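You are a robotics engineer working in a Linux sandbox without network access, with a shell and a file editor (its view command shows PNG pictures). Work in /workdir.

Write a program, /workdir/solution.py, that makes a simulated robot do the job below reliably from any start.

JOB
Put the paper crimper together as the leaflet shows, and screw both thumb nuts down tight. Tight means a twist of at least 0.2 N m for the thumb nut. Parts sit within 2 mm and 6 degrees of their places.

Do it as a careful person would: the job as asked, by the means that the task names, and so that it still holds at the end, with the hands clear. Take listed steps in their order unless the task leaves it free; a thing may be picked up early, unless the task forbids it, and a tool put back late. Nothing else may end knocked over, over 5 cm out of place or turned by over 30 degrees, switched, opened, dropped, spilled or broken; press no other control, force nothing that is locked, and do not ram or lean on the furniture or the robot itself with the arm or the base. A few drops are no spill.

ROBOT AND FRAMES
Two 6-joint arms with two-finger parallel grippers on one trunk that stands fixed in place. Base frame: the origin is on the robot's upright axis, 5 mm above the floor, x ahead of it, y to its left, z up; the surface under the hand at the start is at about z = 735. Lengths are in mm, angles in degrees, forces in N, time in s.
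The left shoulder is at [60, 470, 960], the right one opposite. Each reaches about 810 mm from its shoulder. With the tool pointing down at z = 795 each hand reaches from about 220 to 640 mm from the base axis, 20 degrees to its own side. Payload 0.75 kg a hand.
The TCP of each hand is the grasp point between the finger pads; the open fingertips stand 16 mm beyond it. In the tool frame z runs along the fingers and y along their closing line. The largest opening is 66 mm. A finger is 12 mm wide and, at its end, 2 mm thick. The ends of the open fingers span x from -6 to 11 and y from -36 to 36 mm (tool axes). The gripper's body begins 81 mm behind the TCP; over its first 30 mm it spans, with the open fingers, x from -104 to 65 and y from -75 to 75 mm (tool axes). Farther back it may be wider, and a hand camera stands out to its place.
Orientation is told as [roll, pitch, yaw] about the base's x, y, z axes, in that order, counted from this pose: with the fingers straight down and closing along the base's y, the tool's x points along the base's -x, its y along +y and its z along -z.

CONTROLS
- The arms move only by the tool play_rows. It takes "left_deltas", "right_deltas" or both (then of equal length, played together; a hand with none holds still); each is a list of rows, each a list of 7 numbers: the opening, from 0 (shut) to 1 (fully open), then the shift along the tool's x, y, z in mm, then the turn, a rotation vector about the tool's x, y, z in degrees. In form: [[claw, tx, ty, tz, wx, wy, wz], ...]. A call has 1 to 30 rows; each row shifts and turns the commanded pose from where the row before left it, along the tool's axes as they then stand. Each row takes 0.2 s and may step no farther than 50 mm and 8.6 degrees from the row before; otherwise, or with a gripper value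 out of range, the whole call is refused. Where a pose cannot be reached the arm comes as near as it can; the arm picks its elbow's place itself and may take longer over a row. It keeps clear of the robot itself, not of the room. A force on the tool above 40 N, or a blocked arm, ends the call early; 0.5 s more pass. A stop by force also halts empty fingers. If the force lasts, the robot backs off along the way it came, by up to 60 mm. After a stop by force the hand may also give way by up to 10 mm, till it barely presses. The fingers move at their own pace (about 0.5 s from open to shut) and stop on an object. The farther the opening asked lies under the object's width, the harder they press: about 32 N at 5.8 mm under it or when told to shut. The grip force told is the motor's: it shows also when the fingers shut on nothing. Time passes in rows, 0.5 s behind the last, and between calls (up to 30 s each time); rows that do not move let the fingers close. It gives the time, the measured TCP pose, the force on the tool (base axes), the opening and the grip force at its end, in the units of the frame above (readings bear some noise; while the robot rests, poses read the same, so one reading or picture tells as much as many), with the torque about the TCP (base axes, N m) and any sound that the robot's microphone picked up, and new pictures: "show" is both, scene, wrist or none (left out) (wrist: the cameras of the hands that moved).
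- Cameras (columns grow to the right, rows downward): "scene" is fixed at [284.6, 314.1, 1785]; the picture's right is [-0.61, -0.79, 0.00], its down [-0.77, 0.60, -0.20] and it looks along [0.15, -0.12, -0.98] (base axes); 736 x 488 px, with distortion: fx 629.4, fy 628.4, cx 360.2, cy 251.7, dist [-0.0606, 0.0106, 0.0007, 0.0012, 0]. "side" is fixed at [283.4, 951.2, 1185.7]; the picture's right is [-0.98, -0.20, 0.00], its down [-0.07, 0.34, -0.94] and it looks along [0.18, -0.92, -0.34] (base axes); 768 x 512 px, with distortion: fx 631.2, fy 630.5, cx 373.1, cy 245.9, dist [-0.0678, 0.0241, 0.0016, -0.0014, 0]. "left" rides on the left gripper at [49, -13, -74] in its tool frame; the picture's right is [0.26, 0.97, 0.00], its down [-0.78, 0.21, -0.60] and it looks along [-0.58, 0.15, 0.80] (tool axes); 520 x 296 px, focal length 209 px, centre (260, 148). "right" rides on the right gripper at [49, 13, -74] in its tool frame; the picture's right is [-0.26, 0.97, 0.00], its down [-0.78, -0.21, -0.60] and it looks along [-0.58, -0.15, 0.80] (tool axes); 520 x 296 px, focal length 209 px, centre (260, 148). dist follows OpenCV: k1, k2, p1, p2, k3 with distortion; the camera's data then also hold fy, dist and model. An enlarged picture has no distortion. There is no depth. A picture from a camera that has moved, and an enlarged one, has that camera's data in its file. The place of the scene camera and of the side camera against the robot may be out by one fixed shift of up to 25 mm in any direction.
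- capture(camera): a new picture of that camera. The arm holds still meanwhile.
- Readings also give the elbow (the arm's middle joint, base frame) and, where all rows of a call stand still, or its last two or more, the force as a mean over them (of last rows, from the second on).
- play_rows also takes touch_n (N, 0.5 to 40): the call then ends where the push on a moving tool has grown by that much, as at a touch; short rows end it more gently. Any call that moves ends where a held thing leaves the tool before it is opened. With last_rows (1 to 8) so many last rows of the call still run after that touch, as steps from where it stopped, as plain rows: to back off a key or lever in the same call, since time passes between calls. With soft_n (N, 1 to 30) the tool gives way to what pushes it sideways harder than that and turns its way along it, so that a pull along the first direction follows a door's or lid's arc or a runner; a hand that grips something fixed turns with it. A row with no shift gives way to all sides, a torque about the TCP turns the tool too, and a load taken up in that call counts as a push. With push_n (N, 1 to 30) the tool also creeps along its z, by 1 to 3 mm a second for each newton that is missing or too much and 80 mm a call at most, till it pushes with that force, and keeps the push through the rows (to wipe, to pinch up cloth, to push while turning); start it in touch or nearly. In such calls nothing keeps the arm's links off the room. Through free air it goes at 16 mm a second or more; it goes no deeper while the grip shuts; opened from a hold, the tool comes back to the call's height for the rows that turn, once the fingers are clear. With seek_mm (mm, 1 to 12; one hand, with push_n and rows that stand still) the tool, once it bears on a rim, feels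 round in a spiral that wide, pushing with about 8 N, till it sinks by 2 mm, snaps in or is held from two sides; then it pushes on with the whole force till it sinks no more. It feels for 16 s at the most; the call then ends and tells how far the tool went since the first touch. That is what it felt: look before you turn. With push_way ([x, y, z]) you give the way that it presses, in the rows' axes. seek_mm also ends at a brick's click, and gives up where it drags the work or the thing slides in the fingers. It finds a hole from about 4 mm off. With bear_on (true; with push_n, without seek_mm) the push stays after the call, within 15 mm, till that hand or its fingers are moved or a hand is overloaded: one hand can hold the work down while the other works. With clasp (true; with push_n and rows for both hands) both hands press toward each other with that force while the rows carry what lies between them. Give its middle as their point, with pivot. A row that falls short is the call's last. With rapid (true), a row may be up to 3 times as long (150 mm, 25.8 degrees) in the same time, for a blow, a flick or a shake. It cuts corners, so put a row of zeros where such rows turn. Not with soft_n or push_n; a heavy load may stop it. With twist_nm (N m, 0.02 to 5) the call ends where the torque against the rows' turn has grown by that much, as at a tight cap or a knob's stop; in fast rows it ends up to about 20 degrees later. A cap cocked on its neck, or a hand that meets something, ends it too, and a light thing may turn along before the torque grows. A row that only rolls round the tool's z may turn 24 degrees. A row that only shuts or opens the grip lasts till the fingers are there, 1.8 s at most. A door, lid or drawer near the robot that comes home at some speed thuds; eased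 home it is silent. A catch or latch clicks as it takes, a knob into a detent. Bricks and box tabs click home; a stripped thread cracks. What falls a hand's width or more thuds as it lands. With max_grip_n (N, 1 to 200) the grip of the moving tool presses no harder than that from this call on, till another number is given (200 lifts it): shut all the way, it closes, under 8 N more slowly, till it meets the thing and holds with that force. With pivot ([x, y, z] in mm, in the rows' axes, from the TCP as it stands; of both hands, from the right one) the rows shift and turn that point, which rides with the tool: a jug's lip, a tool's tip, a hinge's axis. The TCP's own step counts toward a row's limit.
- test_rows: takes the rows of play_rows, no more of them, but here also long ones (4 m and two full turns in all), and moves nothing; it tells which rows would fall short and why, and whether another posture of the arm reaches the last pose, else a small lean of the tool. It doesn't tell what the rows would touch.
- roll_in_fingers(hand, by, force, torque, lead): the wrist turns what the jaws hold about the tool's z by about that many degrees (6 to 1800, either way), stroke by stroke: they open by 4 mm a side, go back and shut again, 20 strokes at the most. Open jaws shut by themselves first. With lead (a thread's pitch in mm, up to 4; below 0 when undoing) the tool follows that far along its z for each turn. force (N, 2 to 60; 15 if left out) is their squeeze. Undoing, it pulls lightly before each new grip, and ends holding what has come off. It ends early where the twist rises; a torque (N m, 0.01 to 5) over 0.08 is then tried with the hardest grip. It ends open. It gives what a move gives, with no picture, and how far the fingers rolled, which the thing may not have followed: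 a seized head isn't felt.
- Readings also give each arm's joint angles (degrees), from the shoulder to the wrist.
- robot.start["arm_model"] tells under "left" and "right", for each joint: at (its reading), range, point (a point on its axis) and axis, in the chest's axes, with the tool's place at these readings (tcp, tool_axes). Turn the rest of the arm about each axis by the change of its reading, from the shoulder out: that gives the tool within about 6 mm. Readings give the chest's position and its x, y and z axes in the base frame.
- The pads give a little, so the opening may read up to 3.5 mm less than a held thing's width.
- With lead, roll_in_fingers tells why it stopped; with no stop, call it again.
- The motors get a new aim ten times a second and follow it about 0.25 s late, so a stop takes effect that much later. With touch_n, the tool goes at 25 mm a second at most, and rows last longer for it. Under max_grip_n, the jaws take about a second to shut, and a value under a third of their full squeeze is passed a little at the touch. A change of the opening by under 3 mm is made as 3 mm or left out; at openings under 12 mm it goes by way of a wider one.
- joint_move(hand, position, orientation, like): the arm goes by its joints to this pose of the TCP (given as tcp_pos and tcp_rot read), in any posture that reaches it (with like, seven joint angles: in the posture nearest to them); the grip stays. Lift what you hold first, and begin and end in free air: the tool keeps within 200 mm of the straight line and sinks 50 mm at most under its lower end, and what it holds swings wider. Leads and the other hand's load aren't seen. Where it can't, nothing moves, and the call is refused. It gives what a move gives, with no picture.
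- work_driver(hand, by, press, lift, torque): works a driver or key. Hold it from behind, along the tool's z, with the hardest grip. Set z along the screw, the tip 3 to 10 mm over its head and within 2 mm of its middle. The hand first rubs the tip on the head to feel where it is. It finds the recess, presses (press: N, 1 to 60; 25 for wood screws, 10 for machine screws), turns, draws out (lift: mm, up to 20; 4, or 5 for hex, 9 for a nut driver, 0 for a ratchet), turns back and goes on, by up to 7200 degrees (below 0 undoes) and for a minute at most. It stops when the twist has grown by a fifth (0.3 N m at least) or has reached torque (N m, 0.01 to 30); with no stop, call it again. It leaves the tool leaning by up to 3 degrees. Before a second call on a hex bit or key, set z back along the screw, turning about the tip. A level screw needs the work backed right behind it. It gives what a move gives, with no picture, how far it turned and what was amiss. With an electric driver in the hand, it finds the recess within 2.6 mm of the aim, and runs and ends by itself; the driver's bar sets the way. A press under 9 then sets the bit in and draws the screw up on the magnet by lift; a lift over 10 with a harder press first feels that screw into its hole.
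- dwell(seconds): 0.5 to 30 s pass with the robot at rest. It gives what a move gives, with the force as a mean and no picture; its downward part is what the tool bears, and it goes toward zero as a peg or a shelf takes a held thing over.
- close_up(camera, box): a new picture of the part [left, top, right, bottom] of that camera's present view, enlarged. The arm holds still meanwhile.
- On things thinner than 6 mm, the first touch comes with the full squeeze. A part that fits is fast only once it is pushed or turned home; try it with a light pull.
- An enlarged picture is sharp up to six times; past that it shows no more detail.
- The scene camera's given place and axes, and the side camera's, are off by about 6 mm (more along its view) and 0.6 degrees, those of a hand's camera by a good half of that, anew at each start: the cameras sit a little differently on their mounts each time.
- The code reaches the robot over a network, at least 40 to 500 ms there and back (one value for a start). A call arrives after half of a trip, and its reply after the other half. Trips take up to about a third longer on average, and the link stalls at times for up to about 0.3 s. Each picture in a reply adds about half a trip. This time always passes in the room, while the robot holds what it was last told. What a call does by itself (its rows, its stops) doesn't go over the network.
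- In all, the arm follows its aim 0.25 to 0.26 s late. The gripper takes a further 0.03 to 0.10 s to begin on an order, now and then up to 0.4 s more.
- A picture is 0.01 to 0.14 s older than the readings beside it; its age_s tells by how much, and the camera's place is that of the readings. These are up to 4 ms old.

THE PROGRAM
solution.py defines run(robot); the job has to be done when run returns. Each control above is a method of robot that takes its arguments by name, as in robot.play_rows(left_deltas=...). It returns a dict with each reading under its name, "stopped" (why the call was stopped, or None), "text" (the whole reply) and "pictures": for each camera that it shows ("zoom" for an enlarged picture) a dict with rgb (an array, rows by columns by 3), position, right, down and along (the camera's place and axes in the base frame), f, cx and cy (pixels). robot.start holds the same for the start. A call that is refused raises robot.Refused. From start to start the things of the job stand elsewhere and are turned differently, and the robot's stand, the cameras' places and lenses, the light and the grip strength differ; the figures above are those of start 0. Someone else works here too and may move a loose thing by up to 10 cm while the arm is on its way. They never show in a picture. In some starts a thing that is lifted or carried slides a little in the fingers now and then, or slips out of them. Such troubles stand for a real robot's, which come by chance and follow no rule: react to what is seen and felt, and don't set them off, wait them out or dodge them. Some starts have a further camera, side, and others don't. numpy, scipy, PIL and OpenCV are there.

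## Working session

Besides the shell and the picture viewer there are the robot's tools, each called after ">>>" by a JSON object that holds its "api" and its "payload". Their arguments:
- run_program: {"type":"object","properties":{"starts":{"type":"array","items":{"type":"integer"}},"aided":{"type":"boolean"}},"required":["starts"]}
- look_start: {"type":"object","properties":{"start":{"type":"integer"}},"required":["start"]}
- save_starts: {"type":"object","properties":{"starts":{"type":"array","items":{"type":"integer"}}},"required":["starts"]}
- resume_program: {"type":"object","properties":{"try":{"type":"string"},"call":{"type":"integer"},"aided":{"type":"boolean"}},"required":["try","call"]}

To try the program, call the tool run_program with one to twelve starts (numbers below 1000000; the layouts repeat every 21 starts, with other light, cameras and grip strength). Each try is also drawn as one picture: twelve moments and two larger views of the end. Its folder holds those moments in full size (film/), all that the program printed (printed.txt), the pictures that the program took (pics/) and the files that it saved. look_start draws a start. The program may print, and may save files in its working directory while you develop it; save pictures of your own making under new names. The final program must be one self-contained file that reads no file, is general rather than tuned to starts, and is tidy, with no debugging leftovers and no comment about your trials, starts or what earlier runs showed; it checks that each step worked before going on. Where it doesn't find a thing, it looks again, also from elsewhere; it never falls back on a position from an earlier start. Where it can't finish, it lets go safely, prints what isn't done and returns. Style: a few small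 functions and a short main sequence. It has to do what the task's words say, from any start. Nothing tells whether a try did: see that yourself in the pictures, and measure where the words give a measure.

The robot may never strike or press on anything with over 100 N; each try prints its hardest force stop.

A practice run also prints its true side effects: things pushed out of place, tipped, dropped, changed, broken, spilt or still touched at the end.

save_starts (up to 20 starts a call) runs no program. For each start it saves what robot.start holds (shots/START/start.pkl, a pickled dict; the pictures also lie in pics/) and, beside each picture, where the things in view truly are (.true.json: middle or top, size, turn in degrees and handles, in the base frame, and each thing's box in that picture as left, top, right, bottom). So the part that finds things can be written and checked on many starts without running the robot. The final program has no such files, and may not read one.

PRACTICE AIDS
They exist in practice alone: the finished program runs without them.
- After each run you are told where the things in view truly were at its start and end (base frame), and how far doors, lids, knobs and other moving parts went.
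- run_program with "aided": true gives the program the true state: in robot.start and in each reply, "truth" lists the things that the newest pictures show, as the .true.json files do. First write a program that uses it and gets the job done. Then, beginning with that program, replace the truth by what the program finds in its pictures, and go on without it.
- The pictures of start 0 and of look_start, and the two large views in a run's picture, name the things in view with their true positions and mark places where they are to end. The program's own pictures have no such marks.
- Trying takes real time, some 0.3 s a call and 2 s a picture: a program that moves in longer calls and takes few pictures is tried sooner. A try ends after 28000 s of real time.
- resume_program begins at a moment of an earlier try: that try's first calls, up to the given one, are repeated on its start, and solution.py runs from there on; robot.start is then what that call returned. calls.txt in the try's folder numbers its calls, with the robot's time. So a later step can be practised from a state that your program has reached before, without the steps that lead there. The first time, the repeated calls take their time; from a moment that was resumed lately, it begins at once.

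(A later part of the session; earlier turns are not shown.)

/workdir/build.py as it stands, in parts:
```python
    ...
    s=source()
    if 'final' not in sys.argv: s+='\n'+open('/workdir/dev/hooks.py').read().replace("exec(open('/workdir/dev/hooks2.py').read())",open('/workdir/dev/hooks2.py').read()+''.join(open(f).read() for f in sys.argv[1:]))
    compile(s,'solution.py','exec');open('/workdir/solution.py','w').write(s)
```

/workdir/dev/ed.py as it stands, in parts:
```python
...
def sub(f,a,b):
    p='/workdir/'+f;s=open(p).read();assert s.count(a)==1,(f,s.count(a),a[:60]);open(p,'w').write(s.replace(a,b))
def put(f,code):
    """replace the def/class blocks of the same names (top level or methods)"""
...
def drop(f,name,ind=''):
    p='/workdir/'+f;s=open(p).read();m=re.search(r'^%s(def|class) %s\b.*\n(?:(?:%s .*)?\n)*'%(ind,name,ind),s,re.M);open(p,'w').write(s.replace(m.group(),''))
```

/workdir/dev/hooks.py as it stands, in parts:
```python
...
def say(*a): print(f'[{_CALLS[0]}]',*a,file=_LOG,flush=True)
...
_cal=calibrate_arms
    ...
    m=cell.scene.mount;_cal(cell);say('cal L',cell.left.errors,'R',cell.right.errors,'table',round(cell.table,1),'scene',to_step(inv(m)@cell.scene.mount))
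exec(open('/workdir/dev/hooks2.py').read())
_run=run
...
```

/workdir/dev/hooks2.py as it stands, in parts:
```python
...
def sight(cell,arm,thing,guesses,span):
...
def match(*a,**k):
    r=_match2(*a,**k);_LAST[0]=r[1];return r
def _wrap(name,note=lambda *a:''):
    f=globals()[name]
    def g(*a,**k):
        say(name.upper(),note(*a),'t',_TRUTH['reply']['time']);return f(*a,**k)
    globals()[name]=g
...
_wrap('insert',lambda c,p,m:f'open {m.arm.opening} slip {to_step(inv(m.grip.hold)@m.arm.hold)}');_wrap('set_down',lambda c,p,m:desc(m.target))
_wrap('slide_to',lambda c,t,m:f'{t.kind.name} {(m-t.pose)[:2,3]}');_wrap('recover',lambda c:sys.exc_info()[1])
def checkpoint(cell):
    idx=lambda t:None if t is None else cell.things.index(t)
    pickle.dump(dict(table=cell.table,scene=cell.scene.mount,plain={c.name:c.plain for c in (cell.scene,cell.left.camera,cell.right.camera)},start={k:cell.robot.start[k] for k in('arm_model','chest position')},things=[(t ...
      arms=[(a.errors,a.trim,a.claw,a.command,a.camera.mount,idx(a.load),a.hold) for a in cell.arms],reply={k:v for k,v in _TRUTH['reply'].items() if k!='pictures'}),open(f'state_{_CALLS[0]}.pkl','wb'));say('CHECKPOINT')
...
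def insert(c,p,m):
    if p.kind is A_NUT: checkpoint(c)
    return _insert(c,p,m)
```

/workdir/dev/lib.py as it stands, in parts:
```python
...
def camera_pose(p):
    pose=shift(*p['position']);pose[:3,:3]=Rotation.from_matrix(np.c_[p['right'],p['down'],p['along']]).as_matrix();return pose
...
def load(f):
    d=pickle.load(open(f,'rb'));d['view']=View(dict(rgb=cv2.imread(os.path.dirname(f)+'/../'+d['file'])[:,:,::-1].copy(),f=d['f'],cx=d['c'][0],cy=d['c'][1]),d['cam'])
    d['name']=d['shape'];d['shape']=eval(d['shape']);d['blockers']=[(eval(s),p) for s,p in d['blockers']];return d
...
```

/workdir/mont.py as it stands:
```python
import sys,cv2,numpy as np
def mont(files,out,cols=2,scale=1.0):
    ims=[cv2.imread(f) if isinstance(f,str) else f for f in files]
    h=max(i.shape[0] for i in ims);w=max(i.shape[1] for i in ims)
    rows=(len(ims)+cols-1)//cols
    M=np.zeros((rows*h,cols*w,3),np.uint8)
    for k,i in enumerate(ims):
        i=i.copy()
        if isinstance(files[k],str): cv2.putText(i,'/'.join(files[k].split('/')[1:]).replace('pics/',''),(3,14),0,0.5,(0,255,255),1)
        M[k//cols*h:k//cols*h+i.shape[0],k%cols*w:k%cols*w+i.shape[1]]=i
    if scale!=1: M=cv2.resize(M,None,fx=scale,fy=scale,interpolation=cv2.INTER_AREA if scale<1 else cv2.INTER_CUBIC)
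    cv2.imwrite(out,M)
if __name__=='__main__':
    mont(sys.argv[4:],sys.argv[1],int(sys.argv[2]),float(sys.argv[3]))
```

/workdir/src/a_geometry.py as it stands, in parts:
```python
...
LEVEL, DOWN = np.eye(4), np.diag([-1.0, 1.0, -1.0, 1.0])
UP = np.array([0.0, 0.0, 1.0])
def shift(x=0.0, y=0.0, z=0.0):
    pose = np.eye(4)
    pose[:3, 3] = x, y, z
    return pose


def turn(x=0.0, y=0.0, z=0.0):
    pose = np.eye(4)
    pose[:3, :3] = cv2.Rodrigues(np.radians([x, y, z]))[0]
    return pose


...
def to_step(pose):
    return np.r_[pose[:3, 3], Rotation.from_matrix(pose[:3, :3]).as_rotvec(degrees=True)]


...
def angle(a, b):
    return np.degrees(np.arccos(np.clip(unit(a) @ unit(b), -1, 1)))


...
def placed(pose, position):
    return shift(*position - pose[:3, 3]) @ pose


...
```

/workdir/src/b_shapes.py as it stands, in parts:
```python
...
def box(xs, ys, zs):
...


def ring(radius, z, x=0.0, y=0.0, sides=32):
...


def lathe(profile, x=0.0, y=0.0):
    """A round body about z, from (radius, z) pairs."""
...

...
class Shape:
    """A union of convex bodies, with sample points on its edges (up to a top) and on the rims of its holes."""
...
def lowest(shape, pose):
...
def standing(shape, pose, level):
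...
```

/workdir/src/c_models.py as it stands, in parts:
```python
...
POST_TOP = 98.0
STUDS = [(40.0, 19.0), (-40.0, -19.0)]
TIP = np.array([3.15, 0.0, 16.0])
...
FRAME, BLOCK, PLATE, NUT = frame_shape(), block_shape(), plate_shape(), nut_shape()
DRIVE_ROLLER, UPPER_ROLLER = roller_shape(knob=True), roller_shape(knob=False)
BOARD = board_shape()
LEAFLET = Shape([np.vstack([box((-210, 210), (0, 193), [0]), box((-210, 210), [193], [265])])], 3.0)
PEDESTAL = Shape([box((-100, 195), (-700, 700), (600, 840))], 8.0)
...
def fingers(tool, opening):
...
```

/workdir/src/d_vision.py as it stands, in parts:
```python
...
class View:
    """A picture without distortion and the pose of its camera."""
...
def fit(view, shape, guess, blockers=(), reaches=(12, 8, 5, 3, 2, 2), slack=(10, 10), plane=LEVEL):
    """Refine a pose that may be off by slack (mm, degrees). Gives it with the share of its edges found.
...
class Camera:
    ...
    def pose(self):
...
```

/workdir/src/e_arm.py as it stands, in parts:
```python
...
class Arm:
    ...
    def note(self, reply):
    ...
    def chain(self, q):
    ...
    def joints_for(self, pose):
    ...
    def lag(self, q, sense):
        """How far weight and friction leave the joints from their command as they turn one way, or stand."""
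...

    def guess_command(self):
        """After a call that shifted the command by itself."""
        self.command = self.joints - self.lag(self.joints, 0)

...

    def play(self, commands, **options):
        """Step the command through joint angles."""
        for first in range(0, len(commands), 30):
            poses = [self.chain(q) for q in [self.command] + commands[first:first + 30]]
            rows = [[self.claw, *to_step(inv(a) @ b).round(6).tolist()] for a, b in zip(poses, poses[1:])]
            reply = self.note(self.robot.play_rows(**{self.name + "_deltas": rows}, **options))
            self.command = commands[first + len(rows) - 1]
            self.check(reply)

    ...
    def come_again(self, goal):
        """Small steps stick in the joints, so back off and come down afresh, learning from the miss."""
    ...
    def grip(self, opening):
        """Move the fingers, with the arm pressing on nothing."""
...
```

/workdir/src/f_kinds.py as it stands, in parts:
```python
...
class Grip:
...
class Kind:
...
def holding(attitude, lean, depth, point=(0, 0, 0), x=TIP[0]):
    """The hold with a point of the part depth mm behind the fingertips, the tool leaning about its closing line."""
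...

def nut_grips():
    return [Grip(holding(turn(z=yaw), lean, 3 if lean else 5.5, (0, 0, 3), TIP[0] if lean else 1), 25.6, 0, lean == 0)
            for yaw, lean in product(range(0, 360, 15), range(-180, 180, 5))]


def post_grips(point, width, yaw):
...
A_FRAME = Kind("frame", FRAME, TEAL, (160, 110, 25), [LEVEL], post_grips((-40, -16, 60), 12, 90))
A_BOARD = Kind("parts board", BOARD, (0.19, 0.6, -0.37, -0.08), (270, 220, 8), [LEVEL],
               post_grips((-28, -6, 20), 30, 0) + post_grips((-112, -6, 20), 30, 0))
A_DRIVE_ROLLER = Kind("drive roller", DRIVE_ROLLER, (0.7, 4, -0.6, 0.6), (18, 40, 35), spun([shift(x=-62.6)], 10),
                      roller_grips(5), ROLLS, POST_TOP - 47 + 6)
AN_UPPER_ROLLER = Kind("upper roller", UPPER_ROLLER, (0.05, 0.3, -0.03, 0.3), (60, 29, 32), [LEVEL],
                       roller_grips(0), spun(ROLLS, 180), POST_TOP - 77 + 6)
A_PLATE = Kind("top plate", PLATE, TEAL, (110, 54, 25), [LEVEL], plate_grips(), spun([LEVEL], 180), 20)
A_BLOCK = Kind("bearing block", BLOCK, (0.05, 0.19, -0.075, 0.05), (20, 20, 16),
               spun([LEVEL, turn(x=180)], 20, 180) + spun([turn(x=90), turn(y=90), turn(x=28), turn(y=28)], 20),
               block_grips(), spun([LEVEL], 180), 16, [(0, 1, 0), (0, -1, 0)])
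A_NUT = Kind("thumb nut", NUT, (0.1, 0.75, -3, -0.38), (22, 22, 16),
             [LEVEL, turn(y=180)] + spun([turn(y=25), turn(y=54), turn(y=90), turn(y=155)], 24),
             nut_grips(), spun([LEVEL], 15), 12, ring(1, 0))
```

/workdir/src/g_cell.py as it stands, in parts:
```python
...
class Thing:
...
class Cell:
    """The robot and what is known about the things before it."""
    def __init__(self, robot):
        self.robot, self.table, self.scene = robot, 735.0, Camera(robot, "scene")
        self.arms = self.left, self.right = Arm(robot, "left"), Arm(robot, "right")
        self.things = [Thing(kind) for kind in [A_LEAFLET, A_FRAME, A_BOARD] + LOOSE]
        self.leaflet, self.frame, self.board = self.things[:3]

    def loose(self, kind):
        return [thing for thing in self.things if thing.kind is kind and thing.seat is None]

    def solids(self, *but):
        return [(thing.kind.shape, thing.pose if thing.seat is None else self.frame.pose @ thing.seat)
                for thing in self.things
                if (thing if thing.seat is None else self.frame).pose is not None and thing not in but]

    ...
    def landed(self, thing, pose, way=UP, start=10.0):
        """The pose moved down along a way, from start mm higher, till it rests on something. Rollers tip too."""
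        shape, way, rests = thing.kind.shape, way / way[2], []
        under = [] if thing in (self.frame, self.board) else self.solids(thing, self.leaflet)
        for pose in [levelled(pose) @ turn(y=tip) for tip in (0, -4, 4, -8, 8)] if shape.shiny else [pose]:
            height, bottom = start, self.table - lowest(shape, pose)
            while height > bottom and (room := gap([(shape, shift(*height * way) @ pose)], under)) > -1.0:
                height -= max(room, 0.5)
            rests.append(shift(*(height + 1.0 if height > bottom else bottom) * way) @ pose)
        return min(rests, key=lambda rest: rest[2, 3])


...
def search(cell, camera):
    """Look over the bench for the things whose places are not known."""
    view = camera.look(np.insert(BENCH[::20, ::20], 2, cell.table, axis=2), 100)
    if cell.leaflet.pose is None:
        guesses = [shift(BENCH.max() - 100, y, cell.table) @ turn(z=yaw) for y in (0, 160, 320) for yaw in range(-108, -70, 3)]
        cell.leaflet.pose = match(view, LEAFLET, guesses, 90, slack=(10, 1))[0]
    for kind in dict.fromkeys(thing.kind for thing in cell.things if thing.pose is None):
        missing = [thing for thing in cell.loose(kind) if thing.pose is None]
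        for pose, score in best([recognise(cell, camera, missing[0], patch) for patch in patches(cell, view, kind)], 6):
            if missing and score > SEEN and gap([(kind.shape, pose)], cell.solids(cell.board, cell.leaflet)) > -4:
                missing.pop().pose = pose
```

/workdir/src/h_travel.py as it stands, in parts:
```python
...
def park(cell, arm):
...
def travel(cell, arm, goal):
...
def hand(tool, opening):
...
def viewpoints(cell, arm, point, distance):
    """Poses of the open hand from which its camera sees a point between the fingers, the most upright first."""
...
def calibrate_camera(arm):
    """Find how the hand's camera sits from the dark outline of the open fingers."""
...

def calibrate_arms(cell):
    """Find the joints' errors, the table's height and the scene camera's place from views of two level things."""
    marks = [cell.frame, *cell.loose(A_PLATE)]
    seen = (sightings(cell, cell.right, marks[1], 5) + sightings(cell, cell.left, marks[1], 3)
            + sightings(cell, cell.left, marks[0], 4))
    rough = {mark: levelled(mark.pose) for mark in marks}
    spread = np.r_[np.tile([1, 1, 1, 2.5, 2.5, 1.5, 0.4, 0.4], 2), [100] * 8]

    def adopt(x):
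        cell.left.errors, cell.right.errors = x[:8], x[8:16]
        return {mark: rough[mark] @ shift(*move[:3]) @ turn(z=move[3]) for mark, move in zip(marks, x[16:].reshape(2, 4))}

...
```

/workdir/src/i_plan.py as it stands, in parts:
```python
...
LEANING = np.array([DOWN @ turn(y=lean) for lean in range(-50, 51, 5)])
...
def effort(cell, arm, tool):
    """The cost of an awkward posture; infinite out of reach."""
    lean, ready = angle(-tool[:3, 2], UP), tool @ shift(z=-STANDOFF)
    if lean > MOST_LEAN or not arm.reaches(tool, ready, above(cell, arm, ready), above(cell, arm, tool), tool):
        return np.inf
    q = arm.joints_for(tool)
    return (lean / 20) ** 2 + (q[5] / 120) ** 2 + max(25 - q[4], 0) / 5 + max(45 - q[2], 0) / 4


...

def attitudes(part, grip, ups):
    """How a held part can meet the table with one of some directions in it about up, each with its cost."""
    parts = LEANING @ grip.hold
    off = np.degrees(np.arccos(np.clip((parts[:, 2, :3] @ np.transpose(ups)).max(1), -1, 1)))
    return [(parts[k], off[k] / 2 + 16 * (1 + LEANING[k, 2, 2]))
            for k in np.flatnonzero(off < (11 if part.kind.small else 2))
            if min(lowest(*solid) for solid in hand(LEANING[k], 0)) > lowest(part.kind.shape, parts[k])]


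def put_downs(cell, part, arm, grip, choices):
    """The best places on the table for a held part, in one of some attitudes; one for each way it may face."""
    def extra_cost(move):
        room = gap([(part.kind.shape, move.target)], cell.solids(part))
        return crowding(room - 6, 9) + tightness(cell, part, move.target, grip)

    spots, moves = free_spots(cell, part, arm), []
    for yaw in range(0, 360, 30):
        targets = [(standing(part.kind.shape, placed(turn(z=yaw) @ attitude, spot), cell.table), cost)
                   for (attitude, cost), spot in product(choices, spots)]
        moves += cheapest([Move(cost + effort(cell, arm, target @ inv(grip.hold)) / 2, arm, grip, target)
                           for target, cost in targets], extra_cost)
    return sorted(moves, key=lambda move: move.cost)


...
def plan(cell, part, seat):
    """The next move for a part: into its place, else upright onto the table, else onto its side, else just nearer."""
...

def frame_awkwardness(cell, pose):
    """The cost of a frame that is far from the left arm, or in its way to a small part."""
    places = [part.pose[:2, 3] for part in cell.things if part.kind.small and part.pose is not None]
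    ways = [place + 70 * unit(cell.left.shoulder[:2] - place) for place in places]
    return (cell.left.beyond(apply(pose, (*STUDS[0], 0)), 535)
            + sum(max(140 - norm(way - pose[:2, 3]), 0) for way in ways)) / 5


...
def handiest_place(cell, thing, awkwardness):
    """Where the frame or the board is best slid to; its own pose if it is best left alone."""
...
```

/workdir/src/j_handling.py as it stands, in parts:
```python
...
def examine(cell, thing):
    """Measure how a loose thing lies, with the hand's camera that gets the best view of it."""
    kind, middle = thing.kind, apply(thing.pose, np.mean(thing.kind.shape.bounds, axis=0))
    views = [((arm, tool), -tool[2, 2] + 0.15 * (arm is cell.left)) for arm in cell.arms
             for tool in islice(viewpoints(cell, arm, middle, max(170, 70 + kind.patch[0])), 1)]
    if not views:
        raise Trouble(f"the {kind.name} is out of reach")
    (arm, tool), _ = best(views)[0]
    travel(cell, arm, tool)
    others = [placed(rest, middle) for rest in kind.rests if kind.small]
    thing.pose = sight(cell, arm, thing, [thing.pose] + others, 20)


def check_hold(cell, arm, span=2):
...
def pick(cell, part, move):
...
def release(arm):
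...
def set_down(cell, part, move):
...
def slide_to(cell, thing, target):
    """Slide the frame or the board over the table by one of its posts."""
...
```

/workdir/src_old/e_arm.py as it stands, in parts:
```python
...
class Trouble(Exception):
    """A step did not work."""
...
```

View /workdir/v/a.png

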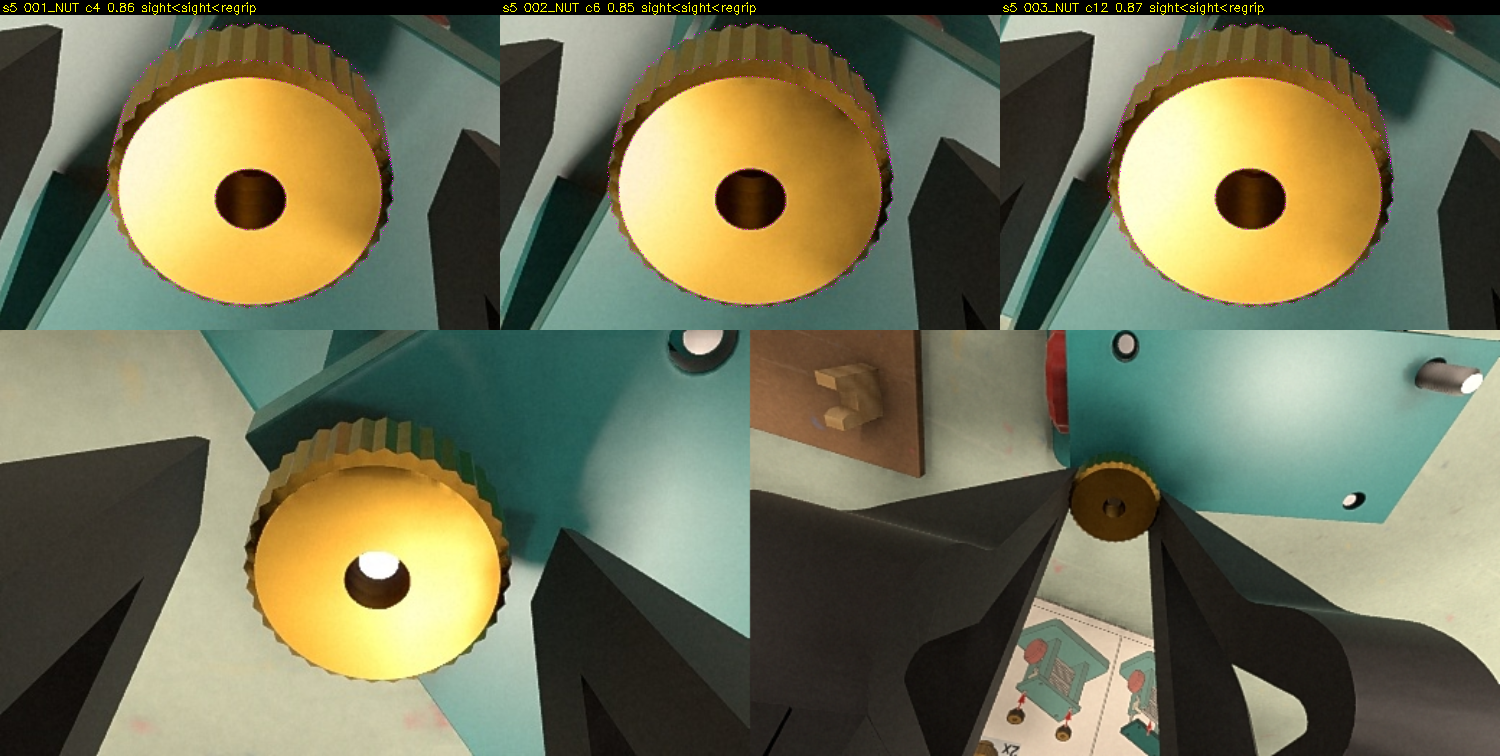

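```bash
cd /workdir/dev; cat > /tmp/n.py <<'E'
import sys;sys.path.insert(0,'/workdir/dev')
from lib import *
s=pickle.load(open('/workdir/runs/018_start5/state_460.pkl','rb'));F=s['things'][1][0]
def mk(k): return Shape([lathe([(11.7*k,8),(12.8*k,8-k),(12.8*k,8-8.9*k),(11.7*k,8-9.9*k)]),lathe([(7,-1.9),(7,-8)])],.5,[(ring(3.16*k,8),UP)],rough=.25)
N={k:mk(k) for k in(1,1.026,1.045)}
CL=Shape(FRAME.bodies+[PLATE.bodies[0]+(0,0,102)],1.0,[(ring(3.35,106,x,y),UP) for x,y in product((-40,40),(-19,19))])
for f in sorted(glob.glob('/workdir/runs/021_start5/pics/*left.png'))[-30::4]+sorted(glob.glob('/workdir/runs/022_start5/pics/*left.png'))[-8:]:
    j=json.load(open(f[:-3]+'json'));j['rgb']=cv2.imread(f)[:,:,::-1].copy();v=View(j,camera_pose(j))
    tool=v.pose@inv(s['arms'][0][4]);bl=fingers(tool,25)
    P,sc=match(v,PLATE,[F@shift(z=102)@turn(z=a) for a in(0,-4,4)],20,bl+[(NUT,tool@shift(3,0,10))]);P,sc=fit(v,PLATE,P,bl+[(NUT,tool@shift(3,0,10))]);o=f'{f[-12:-9]} {sc:.2f} '
    for k,n in N.items():
        p,c=match(v,n,[P@shift(40,19,12)],4,bl);o+=f' | {(inv(P@shift(40,19,12))@p)[:3,3].round(1)} {c:.2f}'
    print(o)
E
python /tmp/n.py
```

```text
545 0.84  | [1.2 0.1 5. ] 0.87 | [ 0.2 -0.4  3.1] 0.88 | [-0.6 -0.8  1.8] 0.88
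559 0.79  | [4.  1.  5.1] 0.86 | [3.  0.5 3.3] 0.86 | [2.2 0.1 1.9] 0.87
573 0.77  | [ 0.9 -1.7  0.4] 0.79 | [-0.2 -1.9 -1.3] 0.79 | [-1.1 -2.3 -2.9] 0.80
577 0.88  | [ 1.3 -0.4  2.2] 0.81 | [ 0.2 -0.5  0.3] 0.80 | [-0.6 -0.6 -1. ] 0.81
581 0.91  | [ 1.3 -0.5  2.3] 0.78 | [ 0.3 -0.4  0.5] 0.77 | [-0.5 -0.4 -0.7] 0.77
585 0.89  | [ 1.1 -0.5  1.8] 0.77 | [ 0.2 -0.4  0.2] 0.77 | [-0.6 -0.2 -1.2] 0.77
589 0.88  | [ 1.  -0.9  1.9] 0.79 | [ 0.1 -0.5  0.1] 0.78 | [-0.6 -0.2 -1.2] 0.79
593 0.80  | [0.4 1.4 6.8] 0.60 | [-0.6  2.1  5. ] 0.59 | [-1.2  2.5  3.9] 0.60
591 0.84  | [ 0.9 -0.   1.9] 0.85 | [-0.1 -0.5 -0. ] 0.85 | [-0.9 -0.8 -1.4] 0.85
596 0.90  | [-0.3 -0.8  0.9] 0.66 | [ 0.4  0.3 -0.9] 0.67 | [ 0.6 -0.4 -2. ] 0.45
602 0.72  | [ 1.1 -1.9  2.4] 0.86 | [-0.1 -0.9  0.5] 0.86 | [-1.  -0.1 -0.9] 0.85
612 0.40  | [12.2 -1.8  4.9] 0.61 | [12.2 -0.7  2.9] 0.59 | [12.2  0.1  1.5] 0.60
613 0.94  | [-1.  -1.4  2.6] 0.81 | [-0.2 -0.6  0.9] 0.81 | [ 0.4 -0.1 -0.4] 0.82
615 0.80  | [ 1.6 -1.1  1.7] 0.89 | [ 0.6 -0.5 -0.1] 0.89 | [-0.1 -0.  -1.5] 0.88
624 0.47  | [11.5  0.9  0.2] 0.60 | [11.4  2.1 -1.8] 0.60 | [11.5 -1.7  3.2] 0.85
625 0.96  | [-0.7 -1.4  2.5] 0.83 | [-0.  -0.6  0.7] 0.83 | [ 0.6 -0.  -0.7] 0.83
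```

```bash
cd /workdir; python - <<'E'
import sys;sys.path.insert(0,'dev')
from ed import *
# models
put('src/c_models.py','''
def plate_shape(z=0.0, under=()):
    rims = [(ring(3.35, z + 4 * s, x, y), UP * s) for x, y, s in product((-40, 40), (-19, 19), (-1, 1))]
    return Shape([box((-55, 55), (-27, 27), (z - 4, z + 4)), *under], 0.8, rims)


def nut_shape():
    bodies = [lathe([(12.03, 8), (13.1, 7), (13.1, -1), (12.03, -2)]), lathe([(7, -2), (7, -8)])]
    return Shape(bodies, 0.5, [(ring(3.25, 8), UP), (ring(3.25, -8), -UP)], rough=0.25)


def board_shape(cradle_top):
    bodies = [box((-135, 135), (-110, 110), (0, 8)), box((-104, -24), (-89, -59), (4, 20))]
    bodies += [lathe([(3, 4), (3, 16)], x, -72) for x in (50, 100)]
    for x, y in product((-110, -30), (59, -6)):
        bodies += [box((x - 4, x + 4), (y + low, y + high), (4, top))
                   for low, high, top in ((-15, -9, cradle_top), (-9, 9, 27), (9, 15, cradle_top))]
    return Shape(bodies, 1.0, top=8.1)
''')
sub('src/c_models.py','BOARD = board_shape()\n','CLOSED_FRAME = plate_shape(POST_TOP + 4, FRAME.bodies)\nBOARD, BOARD_AS_SUPPORT = board_shape(cradle_top=39), board_shape(cradle_top=27)\n')
sub('src/f_kinds.py','A_BOARD = Kind(','A_CLOSED_FRAME = replace(A_FRAME, shape=CLOSED_FRAME)\nA_BOARD = Kind(')
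put('src/f_kinds.py','''
def nut_grips():
    return [Grip(holding(turn(z=yaw), lean, 3 if lean else 6.5, (0, 0, 3)), 26, 0, lean == 0)
            for yaw, lean in product(range(0, 360, 15), range(-180, 180, 5))]
''')
# arm
put('src/e_arm.py','''
    def call(self, control, command, **arguments):
        """Work a control that is to leave the joints with a command. A stop leaves them where they are."""
        try:
            reply = self.note(control(**arguments))
        except self.robot.Refused as refusal:
            raise Trouble(f"the {self.name} arm cannot make a move: {refusal}") from refusal
        if reply["stopped"] or "out of reach" in reply["text"]:
            self.command = self.joints
            raise Trouble(f"the {self.name} arm stopped: {reply['stopped'] or 'out of reach'}")
        self.command = command
''')
drop('src/e_arm.py','guess_command','    ');drop('src/e_arm.py','check','    ')
s=open('src/e_arm.py').read();i=s.index('    def call(');blk=s[i:];s=s[:i].rstrip('\n')+'\n';s=s.replace('    def play(',blk+'\n    def play(');open('src/e_arm.py','w').write(s)
put('src/e_arm.py','''
    def play(self, commands):
        """Step the command through joint angles."""
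        for first in range(0, len(commands), 30):
            batch = commands[first:first + 30]
            poses = [self.chain(q) for q in [self.command] + batch]
            rows = [[self.claw, *to_step(inv(a) @ b).round(6).tolist()] for a, b in zip(poses, poses[1:])]
            self.call(self.robot.play_rows, batch[-1], **{self.name + "_deltas": rows})

    def follow(self, poses):
        """Go through poses, one a row, each joint led by its lag."""
        path = [self.joints] + [self.joints_for(pose) for pose in poses]
        senses = np.clip(np.diff(path, axis=0) / 0.02, -1, 1)
        commands = [q - self.lag(q, sense) for q, sense in zip(path, [0.7 * senses[0], *senses])]
        self.play(commands + commands[-1:])

    def jump(self, goal):
        """Go through free air by the joints; this also sets the command afresh."""
        q = self.joints_for(goal)
        pose, self.trim = self.chain(q) @ DOWN, np.zeros(6)
        self.call(self.robot.joint_move, q, hand=self.name, position=pose[:3, 3].tolist(),
                  orientation=Rotation.from_matrix(pose[:3, :3]).as_euler("xyz", degrees=True).tolist(),
                  like=np.insert(q * (self.side, 1, 1, self.side, 1, self.side), 2, 0).tolist())
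''')
# cell
sub('src/g_cell.py','''        under = [] if thing in (self.frame, self.board) else self.solids(thing, self.leaflet)
''','''        under = [(BOARD_AS_SUPPORT if other is BOARD else other, place)
                 for other, place in self.solids(thing, self.leaflet) if thing not in (self.frame, self.board)]
''')
put('src/g_cell.py','''
    def loose(self, kind):
        return [thing for thing in self.things if thing.kind is kind and thing.seat is None]

    def missing(self):
        return [thing for thing in self.things if thing.pose is None and thing not in (self.left.load, self.right.load)]
''')
sub('src/g_cell.py','''    for kind in dict.fromkeys(thing.kind for thing in cell.things if thing.pose is None):
        missing = [thing for thing in cell.loose(kind) if thing.pose is None]
''','''    for kind in dict.fromkeys(thing.kind for thing in cell.missing()):
        missing = [thing for thing in cell.missing() if thing.kind is kind]
''')
sub('src/i_plan.py','max(45 - q[2], 0) / 4','(max(75 - q[2], 0) / 16) ** 2')
put('src/i_plan.py','''
def overhang(part, attitude, grip):
    """How far the hand reaches under a held part, with a little to spare."""
    return max(lowest(part.kind.shape, attitude) + 1.5 - min(lowest(*solid) for solid in hand(attitude @ inv(grip.hold), 0)), 0)
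''')
s=open('src/i_plan.py').read();i=s.index('def overhang(');blk=s[i:];s=s[:i].rstrip('\n')+'\n';s=s.replace('def attitudes(',blk+'\n\ndef attitudes(');open('src/i_plan.py','w').write(s)
sub('src/i_plan.py','''            for k in np.flatnonzero(off < (11 if part.kind.small else 2))
            if min(lowest(*solid) for solid in hand(LEANING[k], 0)) > lowest(part.kind.shape, parts[k])]''','''            for k in np.flatnonzero(off < (11 if part.kind.small else 2))
            if overhang(part, parts[k], grip) < (1.5 if part.kind.small else 4)]''')
sub('src/i_plan.py','''    for yaw in range(0, 360, 30):
        targets = [(standing(part.kind.shape, placed(turn(z=yaw) @ attitude, spot), cell.table), cost)
                   for (attitude, cost), spot in product(choices, spots)]
''','''    choices = [(attitude, cell.table + overhang(part, attitude, grip), cost) for attitude, cost in choices]
    for yaw in range(0, 360, 30):
        targets = [(standing(part.kind.shape, placed(turn(z=yaw) @ attitude, spot), level), cost)
                   for (attitude, level, cost), spot in product(choices, spots)]
''')
drop('src/k_assembly.py','install');drop('src/k_assembly.py','screw')
s=open('src/k_assembly.py').read().rstrip('\n')+'''


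def check_seat(cell, arm, part, seat):
    """Count a part as fitted if it is seen in its place; a nut, anywhere on its thread."""
    part.pose = sight(cell, arm, part, [cell.frame.pose @ shift(z=THREAD * (part.kind is A_NUT)) @ seat], 4)
    off = shift(*-seat[:3, 3]) @ inv(cell.frame.pose) @ part.pose @ inv(placed(seat, np.zeros(3)))
    if norm(off[:2, 3]) > 3.5 or off[2, 3] > 2 + THREAD * (part.kind is A_NUT) or angle(off[:3, 2], UP) > 6:
        raise Trouble(f"the {part.kind.name} does not sit in its place")
    part.seat = seat
    if part.kind is A_PLATE:
        cell.frame.kind = A_CLOSED_FRAME
        cell.things.remove(part)


# ---------------------------------------------------------------- screwing a nut down

NUT_IN_PADS = TIP - 5 * UP
SNUG, TIGHT = 0.11, 0.3


def swivel(arm, start, begin, end):
    """Turn the tool clockwise about the nut in its pads, from one angle past a pose to another."""
    angles = np.linspace(begin, end, int(abs(end - begin) / 8) + 2)[1:]
    arm.follow([start @ shift(*NUT_IN_PADS) @ turn(z=each) @ shift(*-NUT_IN_PADS) for each in angles])


def stroke(arm, step, most, enough):
    """Turn the nut step by step till the twist is enough, then open and turn back. Gives the hardest twist."""
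    start, twist, turned = arm.tool, 0.0, 0
    while turned + step <= most and twist < enough:
        swivel(arm, start, turned, turned + step)
        twist, turned = max(twist, arm.twist), turned + step
    arm.grip(40)
    swivel(arm, start, turned, 0)
    return twist


def wound_back(arm, nut):
    """The pose from which a stroke begins."""
    tool = placed(DOWN, nut.pose[:3, 3])
    return tool @ turn(z=-160 - arm.joints_for(tool)[5]) @ shift(*-NUT_IN_PADS)


def grip_nut(cell, arm, nut):
    """Close the fingers with the nut in the middle of the pads, lest it roll out of them."""
    for _ in range(5):
        nut.pose = sight(cell, arm, nut, [nut.pose], 5)
        if norm((wound_back(arm, nut) - arm.tool)[:3, 3] * (1, 1, 0.6)) < 1:
            break
        arm.come_again(wound_back(arm, nut))
    arm.grip(0)
    if arm.opening < 21:
        raise Trouble("the fingers missed the thumb nut")


def screw_down(cell, seat):
    """Run a nut down in long strokes till it is snug, then tighten it in short, slow ones."""
    arm, place = cell.left, cell.frame.pose @ seat
    nut = min((thing for thing in cell.things if thing.seat is not None), key=lambda it: norm((it.seat - seat)[:3, 3]))
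    nut.pose, snug = shift(z=THREAD / 2) @ place, False
    travel(cell, arm, shift(z=20) @ wound_back(arm, nut))
    nut.pose = sight(cell, arm, nut, [nut.pose], 10)
    arm.grip(40)
    for _ in range(14):
        grip_nut(cell, arm, nut)
        twist = stroke(arm, 3, 48, TIGHT) if snug else stroke(arm, 20, 320, SNUG)
        if snug and twist >= TIGHT:
            release(arm)
            return
        snug = twist >= SNUG
    raise Trouble("the thumb nut does not get tight")
'''
open('src/k_assembly.py','w').write(s)
sub('src/c_models.py','TIP = ','THREAD = 6.0\nTIP = ')
sub('src/j_handling.py','''    thing.pose = sight(cell, arm, thing, [thing.pose] + others, 20)
''','''    thing.pose = sight(cell, arm, thing, [thing.pose] + others, 20)
    return arm
''')
sub('src/j_handling.py','best view of it."""','best view of it. Gives that arm."""')
open('src/z_main.py','w').write('''# ---------------------------------------------------------------- the job

TRIES = 6


def survey(cell):
    """Find all loose things afresh."""
    for arm in cell.arms:
        park(cell, arm)
    for thing in cell.things:
        if thing.seat is None:
            thing.pose = None
    search(cell, cell.scene)
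    look_around(cell, cell.frame, cell.board)
    if cell.frame.pose is None:
        raise Trouble("the frame is not to be seen")


def look_around(cell, *wanted):
    """Search the bench with the hands' cameras while any of some things is missing."""
    for y, x in product((-250, -50, 150, 350), (380, 560)):
        arm = cell.left if y > 0 else cell.right
        if any(thing.pose is None for thing in wanted):
            for tool in islice(viewpoints(cell, arm, np.array([x, y, cell.table]), 330), 1):
                travel(cell, arm, tool)
                search(cell, arm.camera)


def nearest(cell, kind, place):
    look_around(cell, *cell.loose(kind))
    if not (found := [part for part in cell.loose(kind) if part.pose is not None]):
        raise Trouble(f"no {kind.name} is to be seen")
    return min(found, key=lambda part: norm((part.pose - place)[:3, 3]))


def get_ready(cell):
    for arm in cell.arms[::-1]:
        park(cell, arm)
        calibrate_camera(arm)
    survey(cell)
    calibrate_arms(cell, [cell.frame, nearest(cell, A_PLATE, LEVEL)])
    survey(cell)


def draw_near(cell):
    for thing, awkwardness in ((cell.frame, frame_awkwardness), (cell.board, board_awkwardness)):
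        if thing.pose is not None and (target := handiest_place(cell, thing, awkwardness)) is not thing.pose:
            cell.homes.setdefault(thing, thing.pose)
            slide_to(cell, thing, target)
            survey(cell)


def fit_part(cell, kind, seat):
    """Put a part in its place, by way of the table if it has to change hands or be turned over."""
    for part in cell.loose(kind):
        if part.pose is None or norm((part.pose - cell.frame.pose @ seat)[:2, 3]) < 25:
            with suppress(Trouble):
                return check_seat(cell, examine(cell, cell.frame), part, seat)
    part = nearest(cell, kind, cell.frame.pose @ seat)
    for _ in range(5):
        examine(cell, part)
        move = next(plan(cell, part, seat))
        pick(cell, part, move)
        if move.final:
            insert(cell, part, move)
            release(move.arm)
            return check_seat(cell, move.arm, part, move.target)
        set_down(cell, part, move)
    raise Trouble(f"the {kind.name} cannot be brought into a good grip")


def tidy_up(cell):
    home = cell.homes.get(cell.board)
    if home is not None and cell.board.pose is not None and norm((cell.board.pose - home)[:2, 3]) > 25:
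        slide_to(cell, cell.board, home)


def recover(cell):
    """After a mishap, get the hands clear and empty, and see where everything is now."""
    for arm in cell.arms:
        if arm.opening < 7:
            arm.load = None
        if arm.claw < 1 and not arm.load:
            release(arm)
    survey(cell)
    for arm in cell.arms:
        if arm.load:
            set_down(cell, arm.load, way_to_let_go(cell, arm))


def persist(cell, step, *details):
    """Whether a step worked within a few tries."""
    for again in range(TRIES):
        try:
            if again:
                recover(cell)
            step(cell, *details)
            return True
        except Trouble as trouble:
            print("Trouble:", trouble)
    return False


JOB = {
    "find the parts": (get_ready,),
    "bring them within reach": (draw_near,),
    "fit the drive roller": (fit_part, A_DRIVE_ROLLER, shift(z=47)),
    "fit the upper roller": (fit_part, AN_UPPER_ROLLER, shift(z=77)),
    "fit the first bearing block": (fit_part, A_BLOCK, shift(40, 0, 90)),
    "fit the second bearing block": (fit_part, A_BLOCK, shift(-40, 0, 90)),
    "fit the top plate": (fit_part, A_PLATE, shift(z=102)),
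    "fit the first thumb nut": (fit_part, A_NUT, shift(*STUDS[0], 114)),
    "tighten the first thumb nut": (screw_down, shift(*STUDS[0], 114)),
    "fit the second thumb nut": (fit_part, A_NUT, shift(*STUDS[1], 114)),
    "tighten the second thumb nut": (screw_down, shift(*STUDS[1], 114)),
    "put the parts board back": (tidy_up,),
}


def run(robot):
    cell, to_do = Cell(robot), list(JOB)
    while to_do and persist(cell, *JOB[to_do[0]]):
        to_do.pop(0)
    with suppress(Trouble):
        recover(cell)
    print("Not done: " + ", ".join(to_do) if to_do else "The crimper is assembled and both thumb nuts are tight.")
''')
sub('src/g_cell.py','''self.board = self.things[:3]
''','''self.board = self.things[:3]
        self.homes = {}
''')
sub('src/h_travel.py','def calibrate_arms(cell):','def calibrate_arms(cell, marks):')
sub('src/h_travel.py','    marks = [cell.frame, *cell.loose(A_PLATE)]\n','')
sub('src/i_plan.py','def frame_awkwardness(','''def way_to_let_go(cell, arm):
    """The move that lays what a hand holds most flatly on the table, however it is held."""
    parts = [placed(part, np.zeros(3)) for part in LEANING @ arm.hold]
    choices = [(part, -3 * lowest(arm.load.kind.shape, part)) for part in parts]
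    for move in put_downs(cell, arm.load, arm, Grip(arm.hold, arm.opening + 4, 0, False), choices):
        return move
    raise Trouble(f"there is no room to put the {arm.load.kind.name} down")


def frame_awkwardness(''')
sub('dev/hooks.py','def calibrate_arms(cell):\n    m=cell.scene.mount;_cal(cell)','def calibrate_arms(cell,k):\n    m=cell.scene.mount;_cal(cell,k)')
s=open('dev/hooks2.py').read();i=s.index('def checkpoint');s=s[:i]+'''_KINDS={k:v for k,v in globals().items() if isinstance(v,Kind)}
def checkpoint(cell):
    idx=lambda t:None if t is None else cell.things.index(t)
    pickle.dump(dict(table=cell.table,scene=cell.scene.mount,plain={c.name:c.plain for c in (cell.scene,cell.left.camera,cell.right.camera)},start={k:cell.robot.start[k] for k in('arm_model','chest position')},things=[([k for k,v in _KINDS.items() if v is t.kind][0],t.pose,t.seat) for t in cell.things],homes={idx(t):p for t,p in cell.homes.items()},
      arms=[(a.errors,a.trim,a.claw,a.command,a.camera.mount,idx(a.load),a.hold) for a in cell.arms],reply={k:v for k,v in _TRUTH['reply'].items() if k!='pictures'}),open(f'state_{_CALLS[0]}.pkl','wb'))
def restore(robot,f):
    s=pickle.load(open(f,'rb'));robot.start={**s['reply'],**robot.start,**s['start'],'pictures':s['plain']};_TRUTH['reply']=robot.start;c=Cell(robot);c.table=s['table'];c.scene.mount=s['scene'];_CALLS[0]=int(f.split('_')[-1][:-4])
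    c.things=[Thing(_KINDS[k],p,q) for k,p,q in s['things']];c.leaflet,c.frame,c.board=c.things[:3];c.homes={c.things[k]:p for k,p in s['homes'].items()}
    for a,v in zip(c.arms,s['arms']): a.errors,a.trim,a.claw,a.command,a.camera.mount,k,a.hold=v;a.load=None if k is None else c.things[k]
    return c
_persist=persist
def persist(c,step,*d):
    checkpoint(c);say('STEP',step.__name__,getattr(d[0],'name','') if d else '','t',_TRUTH['reply']['time']);return _persist(c,step,*d)
_TW=[];_swivel=swivel;_stroke=stroke
def swivel(arm,s,a,b):
    _swivel(arm,s,a,b)
    if b>a: _TW.append(int(round(100*arm.twist)));_TRUTH['grip']=_TRUTH['reply']['left_grasp_force']
def stroke(arm,step,*a):
    _TW.clear()
    try: return _stroke(arm,step,*a)
    finally: say('STROKE',step,*_TW,'grip',_TRUTH.get('grip'))
_print=print
def print(*a,**k):
    if 'file' in k: return _print(*a,**k)
    say('PRINT',*a);_print(' '.join(map(str,a))[:110])
'''
s=s.replace(";_wrap('recover',lambda c:sys.exc_info()[1])",";_wrap('recover')");open('dev/hooks2.py','w').write(s)
E
python build.py; cat dev/pt.sh; bash dev/pt.sh 2>&1 | cut -c1-230
```

```text
cd /workdir/dev; export OMP_NUM_THREADS=1 OPENBLAS_NUM_THREADS=1; (timeout 400 python plantest.py 0 1 2 3 4 5 6 7 8 9 > /tmp/p1.txt 2>&1 &  timeout 400 python plantest.py 10 11 12 13 14 15 16 17 18 19 > /tmp/p2.txt 2>&1; wait); cat /tmp/p1.txt /tmp/p2.txt
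0 3s [-26  15]l0 - | r L20>0(7) | r L20>0(2) | b R10>10(1) L5>5(1) | b R10>10(1) L5>5(1) | p L5>5(1) | n L0>0(1) | n R0>0(0) L0>0(2) 
1 6s [-106  106]l2 - | r R21>5(2) L6>0(1) | r R10>0(0) L5>0(1) | b R40>50(20) L0>0(0) | b R0>0(0) L10>10(1) | p R0>0(1) L10>10(5) | n R0>0(1) L0>0(1) | n R0>0(0) L0>0(0) 
2 3s - - | r L25>0(11) | r L20>0(2) | b R5>5(3) L0>0(0) | b L15>10(6) | p L5>5(1) | n R0>0(0) L0>0(2) | n L0>0(1) 
3 4s - - | r L20>0(2) | r L10>0(1) | b L20>20(12) | b R15>15(2) L5>5(1) | p L0>0(0) | n R0>0(0) L0>0(2) | n L30>30(11) L0>0(0) 
4 8s - [-39  22]l5 | r L25>20(7) L4>0(0) | r L20>0(4) | b R10>10(3) L10>10(1) | b R0>0(0) L10>10(1) | p L10>10(2) | n R0>0(0) L0>0(3) | n R0>0(0) L0>0(2) 
5 5s - - | r L25>20(6) L4>0(0) | r L20>0(4) | b R0>0(0) L10>10(2) | b R0>0(0) L10>10(1) | p L10>10(1) | n R20>20(4) L0>0(1) | n R10>10(1) L0>0(1) 
6 4s - - | r L25>0(11) | r L20>0(2) | b L10>10(1) | b R11>15(5) L5>5(2) | p L10>10(1) | n R20>20(4) L0>0(1) | n R32>50(28) L5>0(0) 
7 5s [ 0 60]l0 [-30   0]l2 | r L25>20(6) L4>0(0) | r L20>0(3) | b R0>0(0) L10>10(2) | b L0>0(0) | p L10>10(1) | n L25>25(7) L0>0(1) | n R15>15(2) L0>0(1) 
8 9s [-64  64]l0 [-22 -39]r5 | r R22>10(5) L4>0(0) | r R21>5(2) L5>0(0) | b L15>15(4) | b R35>35(16) R42>40(34) L41>50(20) L0>0(1) | p R5>5(2) L0>0(4) | n R5>5(0) L0>0(1) | n R5>5(1) L0>0(0) 
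9 5s - - | r L25>20(7) L4>0(0) | r L20>0(3) | b R45>45(26) L5>5(1) | b R34>15(5) L5>5(2) | p L10>10(1) | n R10>10(1) L0>0(2) | n L0>0(0) 
10 5s [-15  26]l0 - | r L25>15(8) L4>0(1) | r L20>0(3) | b R30>30(14) L10>10(1) | b L0>0(0) | p L10>10(2) | n R0>0(0) L0>0(1) | n R0>0(0) L0>0(0) 
11 6s [-22  39]l0 - | r R25>15(6) L6>0(1) | r R22>10(2) L5>0(1) | b R0>0(0) L10>10(1) | b R20>20(8) L5>5(2) | p L20>20(4) | n R0>0(1) L0>0(2) | n R10>10(1) L0>0(1) 
12 4s [-42  42]l0 [-8 29]l2 | r L25>0(13) | r L20>0(3) | b R40>40(16) L0>0(0) | b L29>5(5) | p L10>10(1) | n R0>0(0) L0>0(1) | n R0>0(0) L0>0(0) 
13 5s [-74  74]l0 [ -27 -101]r7 | r R22>10(5) L6>0(1) | r R18>10(2) L5>0(1) | b L10>10(1) | b L20>20(5) | p R5>5(2) L0>0(3) | n R0>0(1) L0>0(0) | n L20>20(5) L0>0(0) 
14 6s [-31 116]l0 [-29  -8]r4 | r R22>10(5) L6>0(1) | r R21>5(2) L5>0(1) | b L40>40(20) L0>0(0) | b R5>5(2) L10>10(1) | p L30>30(8) | n L0>0(0) | n R15>15(3) L0>0(1) 
15 6s [-39  23]l0 [-16 -58]l6 | r R22>10(6) L11>0(1) | r R16>5(3) L10>0(1) | b L10>10(1) | b L0>0(0) | p R5>5(2) L0>0(3) | n R25>25(6) L0>0(1) | n R10>10(1) L0>0(1) 
16 5s [-52  91]l0 [-45   0]r4 | r R25>15(6) L6>0(1) | r R18>10(2) L5>0(1) | b R15>15(3) L5>5(1) | b R0>0(0) L10>10(2) | p L30>30(8) | n L0>0(1) | n R15>15(2) L0>0(0) 
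17 6s - [-42  42]l7 | r L20>0(7) | r L20>0(2) | b R25>25(8) L37>50(21) L45>40(22) L0>5(0) | b L5>5(0) | p L5>5(1) | n R0>0(0) L0>0(2) | n R0>0(0) L0>0(0) 
18 6s [-39  22]l0 [-15  26]l2 | r L25>20(6) L4>0(0) | r L20>0(4) | b R0>0(0) L10>10(1) | b R5>5(8) L10>10(1) | p L10>10(2) | n R0>0(0) L0>0(1) | n R15>15(3) L0>0(1) 
19 4s - - | r L20>0(7) | r L20>0(2) | b L30>30(15) L11>15(1) | b L0>0(0) | p L5>5(1) | n R20>20(5) L0>0(0) | n L0>0(0) 
```

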